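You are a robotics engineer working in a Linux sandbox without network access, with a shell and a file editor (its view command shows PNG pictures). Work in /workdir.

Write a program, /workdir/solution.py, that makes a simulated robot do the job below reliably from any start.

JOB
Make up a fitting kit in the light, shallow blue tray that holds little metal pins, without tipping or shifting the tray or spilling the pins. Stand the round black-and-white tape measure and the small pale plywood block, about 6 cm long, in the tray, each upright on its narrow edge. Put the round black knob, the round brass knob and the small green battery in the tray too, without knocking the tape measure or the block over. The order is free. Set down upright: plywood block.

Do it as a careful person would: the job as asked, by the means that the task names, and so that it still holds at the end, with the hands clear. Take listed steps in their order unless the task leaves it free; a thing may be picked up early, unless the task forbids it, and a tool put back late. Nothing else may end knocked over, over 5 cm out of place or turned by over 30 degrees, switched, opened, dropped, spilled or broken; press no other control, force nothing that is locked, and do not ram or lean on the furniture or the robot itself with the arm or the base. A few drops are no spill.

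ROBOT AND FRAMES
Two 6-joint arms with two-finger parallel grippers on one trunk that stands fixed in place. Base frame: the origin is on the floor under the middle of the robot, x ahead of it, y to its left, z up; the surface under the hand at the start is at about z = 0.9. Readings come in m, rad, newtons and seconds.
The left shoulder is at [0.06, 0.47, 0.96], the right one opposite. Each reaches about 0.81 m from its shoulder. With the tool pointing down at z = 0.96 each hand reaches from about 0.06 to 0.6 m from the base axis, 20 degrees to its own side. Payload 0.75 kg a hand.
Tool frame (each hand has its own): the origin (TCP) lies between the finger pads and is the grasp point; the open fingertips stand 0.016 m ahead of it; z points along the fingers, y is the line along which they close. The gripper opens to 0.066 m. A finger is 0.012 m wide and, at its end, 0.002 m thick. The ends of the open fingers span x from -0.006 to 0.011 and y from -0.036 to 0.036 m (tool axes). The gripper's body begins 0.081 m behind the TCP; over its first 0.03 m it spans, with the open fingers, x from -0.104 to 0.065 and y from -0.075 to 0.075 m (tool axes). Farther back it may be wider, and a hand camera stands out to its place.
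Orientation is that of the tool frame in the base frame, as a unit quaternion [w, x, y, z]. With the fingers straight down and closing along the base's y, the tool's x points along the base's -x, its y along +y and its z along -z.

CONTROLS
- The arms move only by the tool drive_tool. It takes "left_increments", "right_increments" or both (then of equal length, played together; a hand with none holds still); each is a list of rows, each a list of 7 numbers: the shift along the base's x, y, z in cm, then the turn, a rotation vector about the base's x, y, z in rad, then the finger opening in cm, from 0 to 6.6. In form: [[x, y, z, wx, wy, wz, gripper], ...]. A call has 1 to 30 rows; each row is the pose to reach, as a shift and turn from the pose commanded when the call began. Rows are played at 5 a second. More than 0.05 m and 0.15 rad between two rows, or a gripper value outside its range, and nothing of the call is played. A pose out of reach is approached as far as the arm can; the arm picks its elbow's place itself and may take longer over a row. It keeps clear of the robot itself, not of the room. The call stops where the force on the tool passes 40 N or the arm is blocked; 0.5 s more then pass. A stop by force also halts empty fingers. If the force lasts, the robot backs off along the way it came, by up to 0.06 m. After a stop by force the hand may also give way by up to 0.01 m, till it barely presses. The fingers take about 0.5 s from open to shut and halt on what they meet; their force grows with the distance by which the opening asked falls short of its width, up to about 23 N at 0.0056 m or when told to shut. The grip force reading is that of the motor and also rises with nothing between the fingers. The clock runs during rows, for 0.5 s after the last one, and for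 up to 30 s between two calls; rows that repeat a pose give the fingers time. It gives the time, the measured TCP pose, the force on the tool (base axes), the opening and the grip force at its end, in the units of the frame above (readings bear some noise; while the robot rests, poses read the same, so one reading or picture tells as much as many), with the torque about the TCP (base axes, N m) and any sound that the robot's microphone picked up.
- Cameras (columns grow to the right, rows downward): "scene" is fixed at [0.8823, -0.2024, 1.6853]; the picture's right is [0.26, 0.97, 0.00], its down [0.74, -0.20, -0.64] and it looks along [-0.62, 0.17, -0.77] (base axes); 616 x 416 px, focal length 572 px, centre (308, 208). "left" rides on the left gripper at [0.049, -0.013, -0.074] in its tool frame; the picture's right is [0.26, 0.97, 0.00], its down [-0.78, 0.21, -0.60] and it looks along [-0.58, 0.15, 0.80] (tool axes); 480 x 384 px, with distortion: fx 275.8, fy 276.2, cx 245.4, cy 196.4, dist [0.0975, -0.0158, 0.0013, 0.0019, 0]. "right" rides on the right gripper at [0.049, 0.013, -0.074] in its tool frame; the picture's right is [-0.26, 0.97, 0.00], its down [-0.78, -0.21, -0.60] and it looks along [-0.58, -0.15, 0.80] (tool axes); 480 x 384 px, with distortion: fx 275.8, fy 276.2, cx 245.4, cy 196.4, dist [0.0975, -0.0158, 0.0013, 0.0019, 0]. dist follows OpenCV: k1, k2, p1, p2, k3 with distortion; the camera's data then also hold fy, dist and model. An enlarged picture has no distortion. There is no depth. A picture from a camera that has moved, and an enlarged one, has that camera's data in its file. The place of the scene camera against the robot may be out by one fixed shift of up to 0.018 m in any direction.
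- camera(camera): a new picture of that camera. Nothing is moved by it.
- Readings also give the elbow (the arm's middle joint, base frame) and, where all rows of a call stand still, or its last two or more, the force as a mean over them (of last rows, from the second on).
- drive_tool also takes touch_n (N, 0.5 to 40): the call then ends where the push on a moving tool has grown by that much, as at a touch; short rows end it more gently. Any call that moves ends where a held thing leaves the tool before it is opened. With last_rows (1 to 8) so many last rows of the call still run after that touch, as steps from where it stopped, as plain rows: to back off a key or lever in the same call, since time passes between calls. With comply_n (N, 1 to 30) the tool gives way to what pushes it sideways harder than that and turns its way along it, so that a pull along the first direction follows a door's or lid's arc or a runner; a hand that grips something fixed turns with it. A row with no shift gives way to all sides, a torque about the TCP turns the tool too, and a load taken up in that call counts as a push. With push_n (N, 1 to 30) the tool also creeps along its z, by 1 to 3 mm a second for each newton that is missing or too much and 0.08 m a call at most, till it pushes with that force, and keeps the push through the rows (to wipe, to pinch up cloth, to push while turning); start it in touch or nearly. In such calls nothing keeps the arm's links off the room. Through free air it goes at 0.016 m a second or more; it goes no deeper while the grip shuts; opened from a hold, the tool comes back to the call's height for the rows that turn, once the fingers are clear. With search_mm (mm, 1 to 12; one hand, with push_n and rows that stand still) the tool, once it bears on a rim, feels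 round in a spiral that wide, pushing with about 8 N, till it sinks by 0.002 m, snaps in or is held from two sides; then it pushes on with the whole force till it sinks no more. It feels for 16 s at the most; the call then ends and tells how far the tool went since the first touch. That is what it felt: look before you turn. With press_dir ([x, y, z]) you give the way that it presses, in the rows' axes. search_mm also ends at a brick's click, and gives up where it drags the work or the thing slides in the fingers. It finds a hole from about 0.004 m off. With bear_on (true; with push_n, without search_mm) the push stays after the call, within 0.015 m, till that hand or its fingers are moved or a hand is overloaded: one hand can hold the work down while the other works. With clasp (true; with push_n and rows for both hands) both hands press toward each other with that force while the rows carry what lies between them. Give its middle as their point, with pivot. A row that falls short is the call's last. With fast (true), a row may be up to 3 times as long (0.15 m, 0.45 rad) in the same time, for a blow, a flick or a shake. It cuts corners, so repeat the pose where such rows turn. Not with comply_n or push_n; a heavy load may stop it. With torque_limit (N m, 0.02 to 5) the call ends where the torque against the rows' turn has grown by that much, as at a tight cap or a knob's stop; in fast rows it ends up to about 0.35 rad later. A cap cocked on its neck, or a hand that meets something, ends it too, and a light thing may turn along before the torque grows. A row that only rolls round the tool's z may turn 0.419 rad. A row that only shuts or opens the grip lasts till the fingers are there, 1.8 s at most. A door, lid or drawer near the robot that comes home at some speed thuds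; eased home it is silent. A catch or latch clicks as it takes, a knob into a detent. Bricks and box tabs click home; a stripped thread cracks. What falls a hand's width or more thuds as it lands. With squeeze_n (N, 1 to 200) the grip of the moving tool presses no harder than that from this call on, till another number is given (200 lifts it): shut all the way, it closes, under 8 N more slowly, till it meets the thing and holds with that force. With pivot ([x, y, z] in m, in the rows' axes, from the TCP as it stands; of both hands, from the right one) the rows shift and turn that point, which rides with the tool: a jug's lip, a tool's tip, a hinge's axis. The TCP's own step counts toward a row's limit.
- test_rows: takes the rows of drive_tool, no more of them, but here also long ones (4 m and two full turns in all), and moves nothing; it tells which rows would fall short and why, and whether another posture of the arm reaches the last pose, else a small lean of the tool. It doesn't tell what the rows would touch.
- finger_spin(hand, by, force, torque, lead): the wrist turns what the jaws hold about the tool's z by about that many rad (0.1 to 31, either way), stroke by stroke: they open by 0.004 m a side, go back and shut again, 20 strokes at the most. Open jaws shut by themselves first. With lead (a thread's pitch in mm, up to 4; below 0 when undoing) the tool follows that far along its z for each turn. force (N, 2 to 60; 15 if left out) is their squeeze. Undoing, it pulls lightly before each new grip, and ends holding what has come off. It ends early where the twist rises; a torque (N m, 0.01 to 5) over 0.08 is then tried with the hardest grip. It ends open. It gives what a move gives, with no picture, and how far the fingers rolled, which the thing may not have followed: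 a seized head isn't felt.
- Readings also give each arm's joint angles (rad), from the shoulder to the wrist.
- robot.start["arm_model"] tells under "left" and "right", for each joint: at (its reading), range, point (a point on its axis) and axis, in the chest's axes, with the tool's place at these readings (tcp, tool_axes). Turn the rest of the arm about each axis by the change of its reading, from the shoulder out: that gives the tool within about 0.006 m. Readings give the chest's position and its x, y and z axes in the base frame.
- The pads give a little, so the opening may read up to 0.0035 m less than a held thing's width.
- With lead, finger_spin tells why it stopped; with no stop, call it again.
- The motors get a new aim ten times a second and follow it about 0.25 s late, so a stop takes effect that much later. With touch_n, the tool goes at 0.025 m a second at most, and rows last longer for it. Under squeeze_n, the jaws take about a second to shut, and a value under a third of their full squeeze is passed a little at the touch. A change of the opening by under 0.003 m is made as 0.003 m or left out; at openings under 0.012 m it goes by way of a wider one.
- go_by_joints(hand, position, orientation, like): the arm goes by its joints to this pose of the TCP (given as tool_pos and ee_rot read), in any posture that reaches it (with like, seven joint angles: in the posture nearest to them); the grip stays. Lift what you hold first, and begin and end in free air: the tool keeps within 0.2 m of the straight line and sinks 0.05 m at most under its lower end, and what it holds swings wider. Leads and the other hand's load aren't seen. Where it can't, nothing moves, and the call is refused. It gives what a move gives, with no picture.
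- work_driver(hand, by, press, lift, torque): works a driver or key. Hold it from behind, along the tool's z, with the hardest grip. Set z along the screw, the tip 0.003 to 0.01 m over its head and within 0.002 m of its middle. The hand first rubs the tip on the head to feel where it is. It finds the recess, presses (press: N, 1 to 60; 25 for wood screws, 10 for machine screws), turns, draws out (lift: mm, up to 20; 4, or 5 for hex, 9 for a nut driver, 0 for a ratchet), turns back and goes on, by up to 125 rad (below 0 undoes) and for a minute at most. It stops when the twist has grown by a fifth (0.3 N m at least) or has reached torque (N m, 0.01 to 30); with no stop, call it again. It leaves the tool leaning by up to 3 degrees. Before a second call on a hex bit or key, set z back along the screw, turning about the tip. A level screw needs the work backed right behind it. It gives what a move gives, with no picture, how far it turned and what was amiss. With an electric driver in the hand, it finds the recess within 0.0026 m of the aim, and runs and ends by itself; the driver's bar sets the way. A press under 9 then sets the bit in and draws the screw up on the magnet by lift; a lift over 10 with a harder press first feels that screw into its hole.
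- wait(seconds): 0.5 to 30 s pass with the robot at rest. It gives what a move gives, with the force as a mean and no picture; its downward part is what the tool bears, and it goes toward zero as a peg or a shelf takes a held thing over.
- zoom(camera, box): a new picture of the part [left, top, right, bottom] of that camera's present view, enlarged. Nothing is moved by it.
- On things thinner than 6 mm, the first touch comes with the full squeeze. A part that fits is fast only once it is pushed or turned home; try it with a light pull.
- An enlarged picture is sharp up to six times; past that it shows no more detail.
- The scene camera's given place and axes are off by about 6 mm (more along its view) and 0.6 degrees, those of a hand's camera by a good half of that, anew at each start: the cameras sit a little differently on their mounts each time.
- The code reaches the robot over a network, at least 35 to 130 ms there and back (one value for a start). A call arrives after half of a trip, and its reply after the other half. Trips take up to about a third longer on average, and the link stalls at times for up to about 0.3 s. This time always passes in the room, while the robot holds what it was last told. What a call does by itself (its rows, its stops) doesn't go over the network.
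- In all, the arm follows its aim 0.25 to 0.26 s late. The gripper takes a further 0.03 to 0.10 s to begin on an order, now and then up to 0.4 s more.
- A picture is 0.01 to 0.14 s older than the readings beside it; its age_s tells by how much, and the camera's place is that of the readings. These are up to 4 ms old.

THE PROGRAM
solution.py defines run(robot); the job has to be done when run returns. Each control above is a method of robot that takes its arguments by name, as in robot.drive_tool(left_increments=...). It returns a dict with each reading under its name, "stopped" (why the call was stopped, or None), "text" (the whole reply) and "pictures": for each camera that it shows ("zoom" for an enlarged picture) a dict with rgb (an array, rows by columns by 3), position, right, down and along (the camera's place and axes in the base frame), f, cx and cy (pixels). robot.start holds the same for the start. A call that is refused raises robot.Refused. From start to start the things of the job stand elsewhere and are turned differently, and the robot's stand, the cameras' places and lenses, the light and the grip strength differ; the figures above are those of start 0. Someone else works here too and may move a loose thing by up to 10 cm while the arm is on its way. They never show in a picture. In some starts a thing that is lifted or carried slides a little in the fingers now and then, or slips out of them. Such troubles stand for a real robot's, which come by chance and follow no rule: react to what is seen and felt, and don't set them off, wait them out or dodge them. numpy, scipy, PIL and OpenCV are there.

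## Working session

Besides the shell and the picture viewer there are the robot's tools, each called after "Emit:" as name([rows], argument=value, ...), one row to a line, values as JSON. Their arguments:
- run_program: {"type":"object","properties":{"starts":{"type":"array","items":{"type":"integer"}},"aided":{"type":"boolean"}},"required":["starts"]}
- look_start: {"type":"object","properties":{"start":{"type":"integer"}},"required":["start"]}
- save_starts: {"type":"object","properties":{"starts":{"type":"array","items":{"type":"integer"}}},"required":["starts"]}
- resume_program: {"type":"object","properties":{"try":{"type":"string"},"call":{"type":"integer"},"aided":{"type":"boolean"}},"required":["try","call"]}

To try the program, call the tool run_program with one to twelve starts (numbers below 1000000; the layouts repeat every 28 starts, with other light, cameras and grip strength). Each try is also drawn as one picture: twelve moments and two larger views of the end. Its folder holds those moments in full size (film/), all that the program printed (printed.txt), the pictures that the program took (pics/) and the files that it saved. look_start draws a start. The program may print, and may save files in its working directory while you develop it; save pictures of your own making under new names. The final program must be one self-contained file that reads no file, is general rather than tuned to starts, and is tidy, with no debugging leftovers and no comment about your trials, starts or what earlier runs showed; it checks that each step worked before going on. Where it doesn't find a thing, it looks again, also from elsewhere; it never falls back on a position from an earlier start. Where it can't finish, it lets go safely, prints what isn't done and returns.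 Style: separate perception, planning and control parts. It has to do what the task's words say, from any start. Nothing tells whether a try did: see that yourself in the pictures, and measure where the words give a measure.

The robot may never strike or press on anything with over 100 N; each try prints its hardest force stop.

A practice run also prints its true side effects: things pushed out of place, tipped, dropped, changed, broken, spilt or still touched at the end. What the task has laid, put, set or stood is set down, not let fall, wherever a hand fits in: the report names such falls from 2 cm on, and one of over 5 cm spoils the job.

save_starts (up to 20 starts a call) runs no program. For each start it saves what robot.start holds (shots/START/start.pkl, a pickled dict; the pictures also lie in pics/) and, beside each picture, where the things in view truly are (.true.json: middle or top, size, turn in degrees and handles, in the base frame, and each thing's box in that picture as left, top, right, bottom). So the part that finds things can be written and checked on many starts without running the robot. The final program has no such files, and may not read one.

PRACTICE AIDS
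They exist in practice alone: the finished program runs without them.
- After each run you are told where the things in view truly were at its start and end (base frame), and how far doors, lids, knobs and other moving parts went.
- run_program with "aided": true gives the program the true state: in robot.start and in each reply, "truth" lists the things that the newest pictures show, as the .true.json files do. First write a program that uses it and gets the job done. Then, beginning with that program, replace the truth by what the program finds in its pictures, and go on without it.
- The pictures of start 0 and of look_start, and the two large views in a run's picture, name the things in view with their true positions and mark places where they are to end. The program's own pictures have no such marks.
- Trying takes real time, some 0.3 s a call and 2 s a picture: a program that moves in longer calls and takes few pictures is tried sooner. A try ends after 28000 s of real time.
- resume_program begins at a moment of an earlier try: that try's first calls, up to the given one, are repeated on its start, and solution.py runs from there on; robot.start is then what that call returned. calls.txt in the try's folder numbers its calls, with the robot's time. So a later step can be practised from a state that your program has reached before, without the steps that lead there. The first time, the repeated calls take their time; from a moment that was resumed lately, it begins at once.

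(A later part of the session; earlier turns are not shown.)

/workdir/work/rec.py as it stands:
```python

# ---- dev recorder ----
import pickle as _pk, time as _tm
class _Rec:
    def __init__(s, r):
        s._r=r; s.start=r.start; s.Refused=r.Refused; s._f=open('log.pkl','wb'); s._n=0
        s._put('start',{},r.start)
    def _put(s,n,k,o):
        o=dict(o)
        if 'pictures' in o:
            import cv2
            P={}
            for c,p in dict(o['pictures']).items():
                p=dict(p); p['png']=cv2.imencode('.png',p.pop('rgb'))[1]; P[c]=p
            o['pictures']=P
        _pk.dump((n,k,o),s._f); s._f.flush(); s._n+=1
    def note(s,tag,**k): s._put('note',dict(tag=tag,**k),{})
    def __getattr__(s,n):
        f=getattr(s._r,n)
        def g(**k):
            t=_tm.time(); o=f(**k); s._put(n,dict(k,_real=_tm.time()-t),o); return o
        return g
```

Emit:
run_program(starts=[224,225,229,230,232,233,236,220,221,222,223], aided=true)

```text
start 224: the program ran to its end; ended at 543 s after 388 calls; force stops 0; side effects: none; picture: runs/017_start224/film.png
truly, at the start (base frame, m): tape measure middle [0.443, -0.253, 0.933], turned 163.0 degrees; hardware tray top [0.456, 0.005, 0.903], turned -153.0 degrees; plywood sample middle [0.384, 0.183, 0.925], turned -168.0 degrees; fresh battery middle [0.423, 0.283, 0.908], turned -116.0 degrees; hardware tray middle [0.456, 0.005, 0.917], turned -151.0 degrees; black knob middle [0.317, -0.15, 0.916], turned 166.0 degrees; cabinet knob middle [0.464, -0.326, 0.916], turned 20.0 degrees; shelf pin middle [0.38, 0.014, 0.906], turned -125.0 degrees; shelf pin middle [0.411, 0.03, 0.906], turned -135.0 degrees; shelf pin middle [0.393, -0.01, 0.906], turned -151.0 degrees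; shelf pin middle [0.442, 0.046, 0.906], turned -137.0 degrees; shelf pin middle [0.424, 0.005, 0.906], turned -127.0 degrees; shelf pin middle [0.454, 0.021, 0.906], turned -127.0 degrees; shelf pin middle [0.472, 0.062, 0.906], turned -157.0 degrees; shelf pin middle [0.485, 0.037, 0.906], turned -179.0 degrees; face frame rail middle [0.46, -0.725, 0.909], turned -90.0 degrees
truly, at the end (base frame, m): tape measure middle [0.514, -0.005, 0.937], turned -150.0 degrees; hardware tray top [0.457, 0.006, 0.903], turned -153.0 degrees; plywood sample middle [0.413, -0.046, 0.929], turned -152.0 degrees; fresh battery middle [0.473, 0.036, 0.917], turned -62.0 degrees; hardware tray middle [0.457, 0.006, 0.917], turned -151.0 degrees; black knob middle [0.452, -0.025, 0.92], turned -157.0 degrees; cabinet knob middle [0.403, 0.011, 0.92], turned -50.0 degrees; small drawer front middle [0.4, 0.69, 0.909], turned 180.0 degrees; face frame rail middle [0.46, -0.725, 0.909], turned -90.0 degrees; face frame rail middle [0.46, -0.8, 0.909], turned -90.0 degrees; wood screw middle [0.597, -0.51, 0.927], slid to 0.0 (shut 0.0, open 0.014); oak block middle [0.62, 0.69, 0.932], turned -180.0 degrees; wood screw middle [0.595, -0.39, 0.927], slid to 0.0 (shut 0.0, open 0.014); drawer side middle [0.595, -0.39, 0.913], turned 91.0 degrees
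truly, parts that move: wood screw slides from 0 (shut) to 14 (open) mm: 0 at the start, 0 to 0 on the way, 0 at the end
crowding with black knob
crowding with brass knob
The kit is complete.
real 1167 cpu 70

start 225: the program ran to its end; ended at 521 s after 389 calls; force stops 0; side effects: none; picture: runs/017_start225/film.png
truly, at the start (base frame, m): tape measure middle [0.456, -0.129, 0.933], turned 138.0 degrees; hardware tray top [0.435, 0.091, 0.903], turned 37.0 degrees; plywood sample middle [0.479, 0.25, 0.925], turned 94.0 degrees; fresh battery middle [0.408, 0.314, 0.908], turned 81.0 degrees; hardware tray middle [0.435, 0.091, 0.917], turned 39.0 degrees; black knob middle [0.433, -0.227, 0.916], turned 36.0 degrees; cabinet knob middle [0.54, -0.331, 0.916], turned 120.0 degrees; shelf pin middle [0.367, 0.057, 0.906], turned 35.0 degrees; shelf pin middle [0.395, 0.077, 0.906], turned 34.0 degrees; shelf pin middle [0.384, 0.034, 0.906], turned 36.0 degrees; shelf pin middle [0.412, 0.055, 0.906], turned 11.0 degrees; shelf pin middle [0.401, 0.012, 0.906], turned 15.0 degrees; shelf pin middle [0.439, 0.076, 0.906], turned 63.0 degrees; shelf pin middle [0.429, 0.033, 0.906], turned 32.0 degrees; shelf pin middle [0.456, 0.053, 0.906], turned 53.0 degrees; shelf pin middle [0.467, 0.096, 0.906], turned 63.0 degrees
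truly, at the end (base frame, m): tape measure middle [0.375, 0.092, 0.937], turned -141.0 degrees; hardware tray top [0.436, 0.091, 0.903], turned 37.0 degrees; plywood sample middle [0.472, 0.151, 0.929], turned 40.0 degrees; fresh battery middle [0.413, 0.045, 0.917], turned 124.0 degrees; hardware tray middle [0.436, 0.091, 0.917], turned 39.0 degrees; black knob middle [0.494, 0.096, 0.92], turned -47.0 degrees; cabinet knob middle [0.437, 0.123, 0.92], turned 136.0 degrees; small drawer front middle [0.45, 0.74, 0.909], turned -180.0 degrees; face frame rail middle [0.51, -0.675, 0.909], turned -90.0 degrees; face frame rail middle [0.51, -0.75, 0.909], turned -90.0 degrees; wood screw middle [0.647, -0.46, 0.927], slid to 0.0 (shut 0.0, open 0.014); oak block middle [0.67, 0.74, 0.932], turned -180.0 degrees
truly, parts that move: wood screw slides from 0 (shut) to 14 (open) mm: 0 at the start, 0 to 0 on the way, 0 at the end
crowding with brass knob
crowding with black knob
The kit is complete.
real 1130 cpu 68

start 229: the program ran to its end; ended at 463 s after 360 calls; force stops 0; side effects: none; picture: runs/017_start229/film.png
truly, at the start (base frame, m): tape measure middle [0.514, -0.19, 0.933], turned -125.0 degrees; hardware tray top [0.39, 0.019, 0.903], turned 56.0 degrees; plywood sample middle [0.526, 0.169, 0.925], turned -84.0 degrees; fresh battery middle [0.523, 0.281, 0.908], turned -142.0 degrees; hardware tray middle [0.39, 0.019, 0.917], turned 58.0 degrees; black knob middle [0.442, -0.207, 0.916], turned -17.0 degrees; cabinet knob middle [0.466, -0.275, 0.916], turned -72.0 degrees; shelf pin middle [0.357, -0.007, 0.906], turned 53.0 degrees; shelf pin middle [0.337, -0.035, 0.906], turned 54.0 degrees; shelf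 pin middle [0.419, 0.035, 0.906], turned 82.0 degrees; shelf pin middle [0.38, -0.023, 0.906], turned 30.0 degrees; shelf pin middle [0.438, 0.063, 0.906], turned 57.0 degrees; shelf pin middle [0.36, -0.051, 0.906], turned 55.0 degrees; shelf pin middle [0.461, 0.047, 0.906], turned 84.0 degrees; shelf pin middle [0.384, -0.067, 0.906], turned 33.0 degrees; face frame rail middle [0.51, -0.675, 0.909], turned -90.0 degrees
truly, at the end (base frame, m): tape measure middle [0.332, 0.002, 0.937], turned -122.0 degrees; hardware tray top [0.391, 0.021, 0.903], turned 56.0 degrees; plywood sample middle [0.407, 0.09, 0.929], turned -122.0 degrees; fresh battery middle [0.433, 0.036, 0.917], turned 160.0 degrees; hardware tray middle [0.391, 0.021, 0.917], turned 58.0 degrees; black knob middle [0.384, 0.005, 0.92], turned 47.0 degrees; cabinet knob middle [0.382, 0.056, 0.92], turned -118.0 degrees; small drawer front middle [0.45, 0.74, 0.909], turned -180.0 degrees; face frame rail middle [0.51, -0.675, 0.909], turned -90.0 degrees; face frame rail middle [0.51, -0.75, 0.909], turned -90.0 degrees; wood screw middle [0.647, -0.46, 0.927], slid to 0.0 (shut 0.0, open 0.014); oak block middle [0.67, 0.74, 0.932], turned -180.0 degrees
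truly, parts that move: wood screw slides from 0 (shut) to 14 (open) mm: 0 at the start, 0 to 0 on the way, 0 at the end
crowding with brass knob
Setback: the brass knob is no longer where it was.
crowding with brass knob
The kit is complete.
real 1073 cpu 69

start 230: the program ran to its end; ended at 640 s after 434 calls; force stops 3, the hardest at 40 N; side effects: none; picture: runs/017_start230/film.png
truly, at the start (base frame, m): tape measure middle [0.39, -0.229, 0.933], turned -106.0 degrees; hardware tray top [0.449, 0.001, 0.903], turned -5.0 degrees; plywood sample middle [0.409, 0.195, 0.925], turned 42.0 degrees; fresh battery middle [0.495, 0.344, 0.908], turned 174.0 degrees; hardware tray middle [0.449, 0.001, 0.917], turned -3.0 degrees; black knob middle [0.331, -0.129, 0.916], turned 2.0 degrees; cabinet knob middle [0.301, -0.317, 0.916], turned 73.0 degrees; shelf pin middle [0.376, 0.02, 0.906], turned -6.0 degrees; shelf pin middle [0.373, -0.008, 0.906], turned -5.0 degrees; shelf pin middle [0.41, 0.017, 0.906], turned -8.0 degrees; shelf pin middle [0.371, -0.036, 0.906], turned -27.0 degrees; shelf pin middle [0.408, -0.011, 0.906], turned -30.0 degrees; shelf pin middle [0.405, -0.038, 0.906], turned -9.0 degrees; shelf pin middle [0.442, -0.013, 0.906], turned 21.0 degrees; shelf pin middle [0.44, -0.041, 0.906], turned 11.0 degrees; shelf pin middle [0.476, -0.016, 0.906], turned 21.0 degrees
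truly, at the end (base frame, m): tape measure middle [0.465, 0.022, 0.937], turned 22.0 degrees; plywood sample middle [0.521, 0.024, 0.929], turned 14.0 degrees; fresh battery middle [0.394, -0.014, 0.916], turned 165.0 degrees; hardware tray middle [0.452, 0.005, 0.917], turned -3.0 degrees; black knob middle [0.416, 0.045, 0.92], turned 24.0 degrees; cabinet knob middle [0.464, -0.027, 0.92], turned 16.0 degrees; face frame rail middle [0.46, -0.725, 0.909], turned -90.0 degrees; face frame rail middle [0.46, -0.8, 0.909], turned -90.0 degrees; wood screw middle [0.597, -0.51, 0.927], slid to 0.0 (shut 0.0, open 0.014); wood screw middle [0.595, -0.39, 0.927], slid to 0.0 (shut 0.0, open 0.014); drawer side middle [0.595, -0.39, 0.913], turned 91.0 degrees
truly, parts that move: wood screw slides from 0 (shut) to 14 (open) mm: 0 at the start, 0 to 0 on the way, 0 at the end
crowding with brass knob
crowding with black knob
Setback: the tape measure slipped out of the fingers.
The kit is complete.
real 1403 cpu 103

start 232: the program ran to its end; ended at 464 s after 355 calls; force stops 0; side effects: none; picture: runs/017_start232/film.png
truly, at the start (base frame, m): tape measure middle [0.374, -0.231, 0.933], turned -165.0 degrees; hardware tray top [0.495, 0.028, 0.903], turned 5.0 degrees; plywood sample middle [0.432, 0.355, 0.925], turned 103.0 degrees; fresh battery middle [0.409, 0.29, 0.908], turned 168.0 degrees; hardware tray middle [0.495, 0.028, 0.917], turned 7.0 degrees; black knob middle [0.334, 0.046, 0.916], turned 161.0 degrees; cabinet knob middle [0.495, -0.259, 0.916], turned -50.0 degrees; shelf pin middle [0.419, 0.034, 0.906], turned 3.0 degrees; shelf pin middle [0.422, 0.006, 0.906], turned 5.0 degrees; shelf pin middle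 [0.454, 0.037, 0.906], turned 2.0 degrees; shelf pin middle [0.456, 0.009, 0.906], turned -20.0 degrees; shelf pin middle [0.491, 0.013, 0.906], turned 31.0 degrees; shelf pin middle [0.525, 0.016, 0.906], turned 31.0 degrees; shelf pin middle [0.559, 0.019, 0.906], turned 7.0 degrees; shelf pin middle [0.562, -0.009, 0.906], turned 33.0 degrees; wood screw middle [0.593, -0.17, 0.927], slid to 0.0 (shut 0.0, open 0.014)
truly, at the end (base frame, m): tape measure middle [0.45, 0.063, 0.937], turned -172.0 degrees; hardware tray top [0.496, 0.027, 0.903], turned 5.0 degrees; plywood sample middle [0.558, 0.056, 0.929], turned 8.0 degrees; fresh battery middle [0.477, 0.002, 0.917], turned 140.0 degrees; hardware tray middle [0.496, 0.027, 0.917], turned 7.0 degrees; black knob middle [0.549, 0.002, 0.92], turned 139.0 degrees; cabinet knob middle [0.513, 0.058, 0.92], turned -102.0 degrees; face frame rail middle [0.46, -0.625, 0.909], turned -90.0 degrees; face frame rail middle [0.46, -0.7, 0.909], turned -90.0 degrees; small drawer front middle [0.4, 0.79, 0.909], turned 180.0 degrees; oak block middle [0.62, 0.79, 0.932], turned -180.0 degrees; bored cabinet door middle [0.64, 0.4, 0.909], turned -90.0 degrees
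truly, parts that move: wood screw slides from 0 (shut) to 14 (open) mm: 0 at the start, 0 to 0 on the way, 0 at the end
crowding with brass knob
Setback: the brass knob is no longer where it was.
crowding with brass knob
The kit is complete.
real 1062 cpu 72

start 233: the program ran to its end; ended at 562 s after 433 calls; force stops 0; side effects: none; picture: runs/017_start233/film.png
truly, at the start (base frame, m): tape measure middle [0.391, -0.246, 0.933], turned 101.0 degrees; hardware tray top [0.509, 0.053, 0.903], turned -97.0 degrees; plywood sample middle [0.393, 0.18, 0.925], turned -17.0 degrees; fresh battery middle [0.418, 0.311, 0.908], turned 75.0 degrees; hardware tray middle [0.509, 0.053, 0.917], turned -95.0 degrees; black knob middle [0.332, -0.159, 0.916], turned -42.0 degrees; cabinet knob middle [0.477, -0.33, 0.916], turned -177.0 degrees; shelf pin middle [0.467, 0.064, 0.906], turned -82.0 degrees; shelf pin middle [0.472, 0.099, 0.906], turned -102.0 degrees; shelf pin middle [0.463, 0.03, 0.906], turned -79.0 degrees; shelf pin middle [0.476, 0.133, 0.906], turned -120.0 degrees; shelf pin middle [0.458, -0.004, 0.906], turned -69.0 degrees; shelf pin middle [0.499, 0.095, 0.906], turned -123.0 degrees; shelf pin middle [0.495, 0.061, 0.906], turned -72.0 degrees; shelf pin middle [0.49, 0.026, 0.906], turned -72.0 degrees; shelf pin middle [0.504, 0.129, 0.906], turned -98.0 degrees
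truly, at the end (base frame, m): tape measure middle [0.555, 0.096, 0.937], turned -95.0 degrees; hardware tray top [0.51, 0.052, 0.903], turned -98.0 degrees; plywood sample middle [0.527, -0.02, 0.929], turned 61.0 degrees; fresh battery middle [0.496, 0.108, 0.917], turned -172.0 degrees; hardware tray middle [0.51, 0.052, 0.917], turned -96.0 degrees; black knob middle [0.533, 0.028, 0.92], turned -55.0 degrees; cabinet knob middle [0.509, 0.072, 0.92], turned 88.0 degrees; face frame rail middle [0.46, -0.625, 0.909], turned -90.0 degrees; face frame rail middle [0.46, -0.7, 0.909], turned -90.0 degrees; wood screw middle [0.597, -0.41, 0.927], slid to 0.0 (shut 0.0, open 0.014); bored cabinet door middle [0.64, 0.4, 0.909], turned -90.0 degrees
truly, parts that move: wood screw slides from 0 (shut) to 14 (open) mm: 0 at the start, 0 to 0 on the way, 0 at the end
crowding with black knob
crowding with brass knob
The kit is complete.
real 1261 cpu 73

start 236: the program ran to its end; ended at 570 s after 388 calls; force stops 0; side effects: none; picture: runs/017_start236/film.png
truly, at the start (base frame, m): tape measure middle [0.48, -0.188, 0.933], turned -100.0 degrees; hardware tray top [0.365, 0.028, 0.903], turned -171.0 degrees; plywood sample middle [0.472, 0.208, 0.925], turned 15.0 degrees; fresh battery middle [0.381, 0.369, 0.908], turned 180.0 degrees; hardware tray middle [0.365, 0.028, 0.917], turned -169.0 degrees; black knob middle [0.502, -0.092, 0.916], turned -46.0 degrees; cabinet knob middle [0.454, -0.283, 0.916], turned 50.0 degrees; shelf pin middle [0.296, 0.061, 0.906], turned -143.0 degrees; shelf pin middle [0.33, 0.066, 0.906], turned -153.0 degrees; shelf pin middle [0.3, 0.033, 0.906], turned -170.0 degrees; shelf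 pin middle [0.334, 0.039, 0.906], turned -146.0 degrees; shelf pin middle [0.364, 0.071, 0.906], turned -156.0 degrees; shelf pin middle [0.368, 0.044, 0.906], turned -146.0 degrees; shelf pin middle [0.398, 0.076, 0.906], turned -176.0 degrees; shelf pin middle [0.403, 0.049, 0.906], turned 163.0 degrees; shelf pin middle [0.407, 0.021, 0.906], turned -175.0 degrees
truly, at the end (base frame, m): tape measure middle [0.359, 0.002, 0.937], turned -168.0 degrees; hardware tray top [0.366, 0.028, 0.903], turned -171.0 degrees; plywood sample middle [0.303, -0.01, 0.929], turned 12.0 degrees; fresh battery middle [0.425, 0.004, 0.916], turned 101.0 degrees; hardware tray middle [0.366, 0.028, 0.917], turned -169.0 degrees; black knob middle [0.414, 0.064, 0.92], turned 45.0 degrees; cabinet knob middle [0.354, 0.052, 0.92], turned 164.0 degrees; face frame rail middle [0.46, -0.675, 0.909], turned -90.0 degrees; face frame rail middle [0.46, -0.75, 0.909], turned -90.0 degrees; drawer side middle [0.595, -0.34, 0.913], turned 91.0 degrees
truly, parts that move: wood screw slides from 0 (shut) to 14 (open) mm: 0 at the start, 0 to 0 on the way, 0 at the end
crowding with brass knob
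crowding with battery
The kit is complete.
real 1293 cpu 110

start 220: the program ran to its end; ended at 491 s after 332 calls; force stops 0; side effects: none; picture: runs/017_start220/film.png
truly, at the start (base frame, m): tape measure middle [0.471, -0.199, 0.933], turned 20.0 degrees; hardware tray top [0.355, 0.05, 0.903], turned -153.0 degrees; plywood sample middle [0.401, 0.212, 0.925], turned -31.0 degrees; fresh battery middle [0.482, 0.383, 0.908], turned 26.0 degrees; hardware tray middle [0.355, 0.05, 0.917], turned -151.0 degrees; black knob middle [0.483, -0.122, 0.916], turned -49.0 degrees; cabinet knob middle [0.476, -0.331, 0.916], turned 126.0 degrees; shelf pin middle [0.279, 0.06, 0.906], turned -125.0 degrees; shelf pin middle [0.31, 0.075, 0.906], turned -135.0 degrees; shelf pin middle [0.341, 0.091, 0.906], turned -137.0 degrees; shelf pin middle [0.292, 0.035, 0.906], turned -151.0 degrees; shelf pin middle [0.323, 0.05, 0.906], turned -127.0 degrees; shelf pin middle [0.353, 0.066, 0.906], turned -127.0 degrees; shelf pin middle [0.371, 0.107, 0.906], turned -157.0 degrees; shelf pin middle [0.384, 0.082, 0.906], turned -179.0 degrees; shelf pin middle [0.402, 0.122, 0.906], turned -175.0 degrees
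truly, at the end (base frame, m): tape measure middle [0.327, 0.008, 0.937], turned 24.0 degrees; hardware tray top [0.355, 0.05, 0.903], turned -153.0 degrees; plywood sample middle [0.404, 0.035, 0.929], turned 106.0 degrees; fresh battery middle [0.355, 0.066, 0.917], turned 161.0 degrees; hardware tray middle [0.355, 0.05, 0.917], turned -151.0 degrees; black knob middle [0.296, 0.056, 0.92], turned 109.0 degrees; cabinet knob middle [0.389, 0.099, 0.92], turned 145.0 degrees; face frame rail middle [0.46, -0.675, 0.909], turned -90.0 degrees; face frame rail middle [0.46, -0.75, 0.909], turned -90.0 degrees; wood screw middle [0.597, -0.46, 0.927], slid to 0.0 (shut 0.0, open 0.014); oak block middle [0.62, 0.74, 0.932], turned -180.0 degrees; wood screw middle [0.595, -0.34, 0.927], slid to 0.0 (shut 0.0, open 0.014); drawer side middle [0.595, -0.34, 0.913], turned 91.0 degrees
truly, parts that move: wood screw slides from 0 (shut) to 14 (open) mm: 0 at the start, 0 to 0 on the way, 0 at the end
The kit is complete.
real 1102 cpu 86

start 221: the program ran to its end; ended at 508 s after 344 calls; force stops 0; side effects: none; picture: runs/017_start221/film.png
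truly, at the start (base frame, m): tape measure middle [0.468, -0.077, 0.933], turned 83.0 degrees; hardware tray top [0.497, 0.052, 0.903], turned 6.0 degrees; plywood sample middle [0.39, 0.189, 0.925], turned 132.0 degrees; fresh battery middle [0.328, 0.344, 0.908], turned -144.0 degrees; hardware tray middle [0.497, 0.052, 0.917], turned 8.0 degrees; black knob middle [0.313, -0.057, 0.916], turned 106.0 degrees; cabinet knob middle [0.35, -0.19, 0.916], turned 53.0 degrees; shelf pin middle [0.427, 0.002, 0.906], turned -17.0 degrees; shelf pin middle [0.424, 0.03, 0.906], turned 5.0 degrees; shelf pin middle [0.421, 0.058, 0.906], turned 4.0 degrees; shelf pin middle [0.461, 0.005, 0.906], turned 1.0 degrees; shelf pin middle [0.458, 0.033, 0.906], turned -20.0 degrees; shelf pin middle [0.456, 0.061, 0.906], turned 3.0 degrees; shelf pin middle [0.496, 0.009, 0.906], turned 22.0 degrees; shelf pin middle [0.493, 0.037, 0.906], turned 32.0 degrees; shelf pin middle [0.53, 0.012, 0.906], turned 24.0 degrees
truly, at the end (base frame, m): tape measure middle [0.538, 0.08, 0.937], turned 30.0 degrees; hardware tray top [0.497, 0.052, 0.903], turned 6.0 degrees; plywood sample middle [0.439, 0.078, 0.929], turned -83.0 degrees; fresh battery middle [0.454, 0.02, 0.917], turned 121.0 degrees; hardware tray middle [0.497, 0.052, 0.917], turned 8.0 degrees; black knob middle [0.548, 0.026, 0.92], turned 140.0 degrees; cabinet knob middle [0.48, 0.054, 0.92], turned 66.0 degrees; face frame rail middle [0.46, -0.625, 0.909], turned -90.0 degrees; face frame rail middle [0.46, -0.7, 0.909], turned -90.0 degrees; bored cabinet door middle [0.64, 0.4, 0.909], turned -90.0 degrees
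truly, parts that move: wood screw slides from 0 (shut) to 14 (open) mm: 0 at the start, 0 to 0 on the way, 0 at the end
The kit is complete.
real 1128 cpu 90

start 222: the program ran to its end; ended at 482 s after 358 calls; force stops 0; side effects: none; picture: runs/017_start222/film.png
truly, at the start (base frame, m): tape measure middle [0.391, -0.219, 0.933], turned 49.0 degrees; hardware tray top [0.467, -0.016, 0.903], turned -147.0 degrees; plywood sample middle [0.482, 0.282, 0.925], turned 179.0 degrees; fresh battery middle [0.381, 0.152, 0.908], turned 152.0 degrees; hardware tray middle [0.467, -0.016, 0.917], turned -145.0 degrees; black knob middle [0.344, -0.313, 0.916], turned -126.0 degrees; cabinet knob middle [0.488, -0.371, 0.916], turned -12.0 degrees; shelf pin middle [0.391, -0.014, 0.906], turned -119.0 degrees; shelf pin middle [0.42, 0.005, 0.906], turned -129.0 degrees; shelf pin middle [0.406, -0.038, 0.906], turned -145.0 degrees; shelf pin middle [0.448, 0.023, 0.906], turned -131.0 degrees; shelf pin middle [0.435, -0.019, 0.906], turned -121.0 degrees; shelf pin middle [0.464, 0.0, 0.906], turned -121.0 degrees; shelf pin middle [0.477, 0.042, 0.906], turned -152.0 degrees; shelf pin middle [0.493, 0.019, 0.906], turned -173.0 degrees; shelf pin middle [0.506, 0.061, 0.906], turned -169.0 degrees
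truly, at the end (base frame, m): tape measure middle [0.443, -0.061, 0.937], turned 35.0 degrees; plywood sample middle [0.517, -0.03, 0.929], turned 125.0 degrees; fresh battery middle [0.503, 0.036, 0.917], turned 135.0 degrees; hardware tray middle [0.468, -0.015, 0.917], turned -145.0 degrees; black knob middle [0.483, -0.01, 0.92], turned -151.0 degrees; cabinet knob middle [0.413, -0.015, 0.92], turned 55.0 degrees; small drawer front middle [0.4, 0.69, 0.909], turned -180.0 degrees; face frame rail middle [0.46, -0.725, 0.909], turned -90.0 degrees; face frame rail middle [0.46, -0.8, 0.909], turned -90.0 degrees; wood screw middle [0.597, -0.51, 0.927], slid to 0.0 (shut 0.0, open 0.014); drawer side middle [0.595, -0.39, 0.913], turned 91.0 degrees
truly, parts that move: wood screw slides from 0 (shut) to 14 (open) mm: 0 at the start, 0 to 0 on the way, 0 at the end
Setback: the brass knob is no longer where it was.
The kit is complete.
real 1107 cpu 95

start 223: the program ran to its end; ended at 662 s after 446 calls; force stops 0; side effects: none; picture: runs/017_start223/film.png
truly, at the start (base frame, m): tape measure middle [0.523, -0.284, 0.933], turned -141.0 degrees; hardware tray top [0.46, 0.028, 0.903], turned 171.0 degrees; plywood sample middle [0.66, 0.117, 0.925], turned 90.0 degrees; fresh battery middle [0.358, 0.262, 0.908], turned -104.0 degrees; hardware tray middle [0.46, 0.028, 0.917], turned 173.0 degrees; black knob middle [0.37, -0.121, 0.916], turned -129.0 degrees; cabinet knob middle [0.386, -0.404, 0.916], turned 50.0 degrees; shelf pin middle [0.405, 0.081, 0.906], turned -161.0 degrees; shelf pin middle [0.4, 0.053, 0.906], turned 172.0 degrees; shelf pin middle [0.439, 0.075, 0.906], turned -171.0 degrees;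 shelf pin middle [0.434, 0.048, 0.906], turned -164.0 degrees; shelf pin middle [0.473, 0.069, 0.906], turned -174.0 degrees; shelf pin middle [0.468, 0.042, 0.906], turned -164.0 degrees; shelf pin middle [0.507, 0.064, 0.906], turned 166.0 degrees; shelf pin middle [0.502, 0.036, 0.906], turned 145.0 degrees; shelf pin middle [0.498, 0.009, 0.906], turned 167.0 degrees
truly, at the end (base frame, m): tape measure middle [0.444, 0.004, 0.937], turned 177.0 degrees; plywood sample middle [0.389, 0.011, 0.929], turned -8.0 degrees; fresh battery middle [0.494, 0.044, 0.917], turned 5.0 degrees; hardware tray middle [0.46, 0.028, 0.917], turned 172.0 degrees; black knob middle [0.508, -0.01, 0.92], turned -144.0 degrees; cabinet knob middle [0.417, 0.07, 0.92], turned 94.0 degrees; small drawer front middle [0.45, 0.69, 0.909], turned 180.0 degrees; face frame rail middle [0.51, -0.725, 0.909], turned -90.0 degrees; face frame rail middle [0.51, -0.8, 0.909], turned -90.0 degrees; wood screw middle [0.647, -0.51, 0.927], slid to 0.0 (shut 0.0, open 0.014); oak block middle [0.67, 0.69, 0.932], turned -180.0 degrees; wood screw middle [0.645, -0.39, 0.927], slid to 0.0 (shut 0.0, open 0.014)
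truly, parts that move: wood screw slides from 0 (shut) to 14 (open) mm: 0 at the start, 0 to 0 on the way, 0 at the end
Setback: there is no room to set the plywood block down.
Setback: there is no room to set the plywood block down.
Setback: there is no room to set the plywood block down.
Setback: there is no room to set the plywood block down.
The kit is complete.
real 1361 cpu 102
```

```bash
cd /workdir; ls; ls runs | tail -30; wc -l src/*.py; cat build.sh
```

```text
__pycache__
build.sh
pics
runs
shots
solution.py
src
start0
work
015_start224
015_start225
015_start226
015_start227
015_start229
015_start230
015_start231
015_start232
015_start233
015_start236
016_start218
016_start219
016_start224
016_start225
016_start229
016_start230
016_start232
016_start233
016_start236
017_start220
017_start221
017_start222
017_start223
017_start224
017_start225
017_start229
017_start230
017_start232
017_start233
017_start236
   194 src/00_head.py
   231 src/10_shapes.py
   281 src/20_view.py
   133 src/30_survey.py
   296 src/40_lookout.py
   435 src/50_plan.py
   166 src/60_arm.py
   201 src/70_job.py
  1937 total
#!/bin/sh
cd /workdir
if [ "$1" = final ]; then cat src/*.py > solution.py; else cat src/*.py work/rec.py work/dev.py $1 > solution.py; fi
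python -m py_compile solution.py; wc -l solution.py
```

```bash
cd /workdir/work; python summ.py '017_start223'; cat ../runs/017_start223/printed.txt | head -40
```

```text
017_start223 
   #63 bat l35 c[1.3,0.9,1.4,4.7,1.5] w24.9 drop[0 0 0]t1>1 
   #116 blk l40 c[0.9,1.4,4.6,1.8] w28.8 drop[-1 0 0]t0>1 
   #172 brs r35 c[1.3,4.7,1.7] w28.2 drop[0 0 0]t1>1 
   #227 ply l50 c[4.9,1.8] w16.8 drop[1 0 0]t0>0 
   #281 ply l50 c[4.2,1.8] w16.8 drop[0 0 1]t0>0 
   #335 ply l50 c[4.2,1.8] w16.8 drop[0 0 0]t1>1 
   #390 tape r35 c[2.0] w31.5 #412:slide[7,0,10]t2 drop[0 0 0]t1>1
Setback: there is no room to set the plywood block down.
Setback: there is no room to set the plywood block down.
Setback: there is no room to set the plywood block down.
Setback: there is no room to set the plywood block down.
The kit is complete.
real 1361 cpu 102
```

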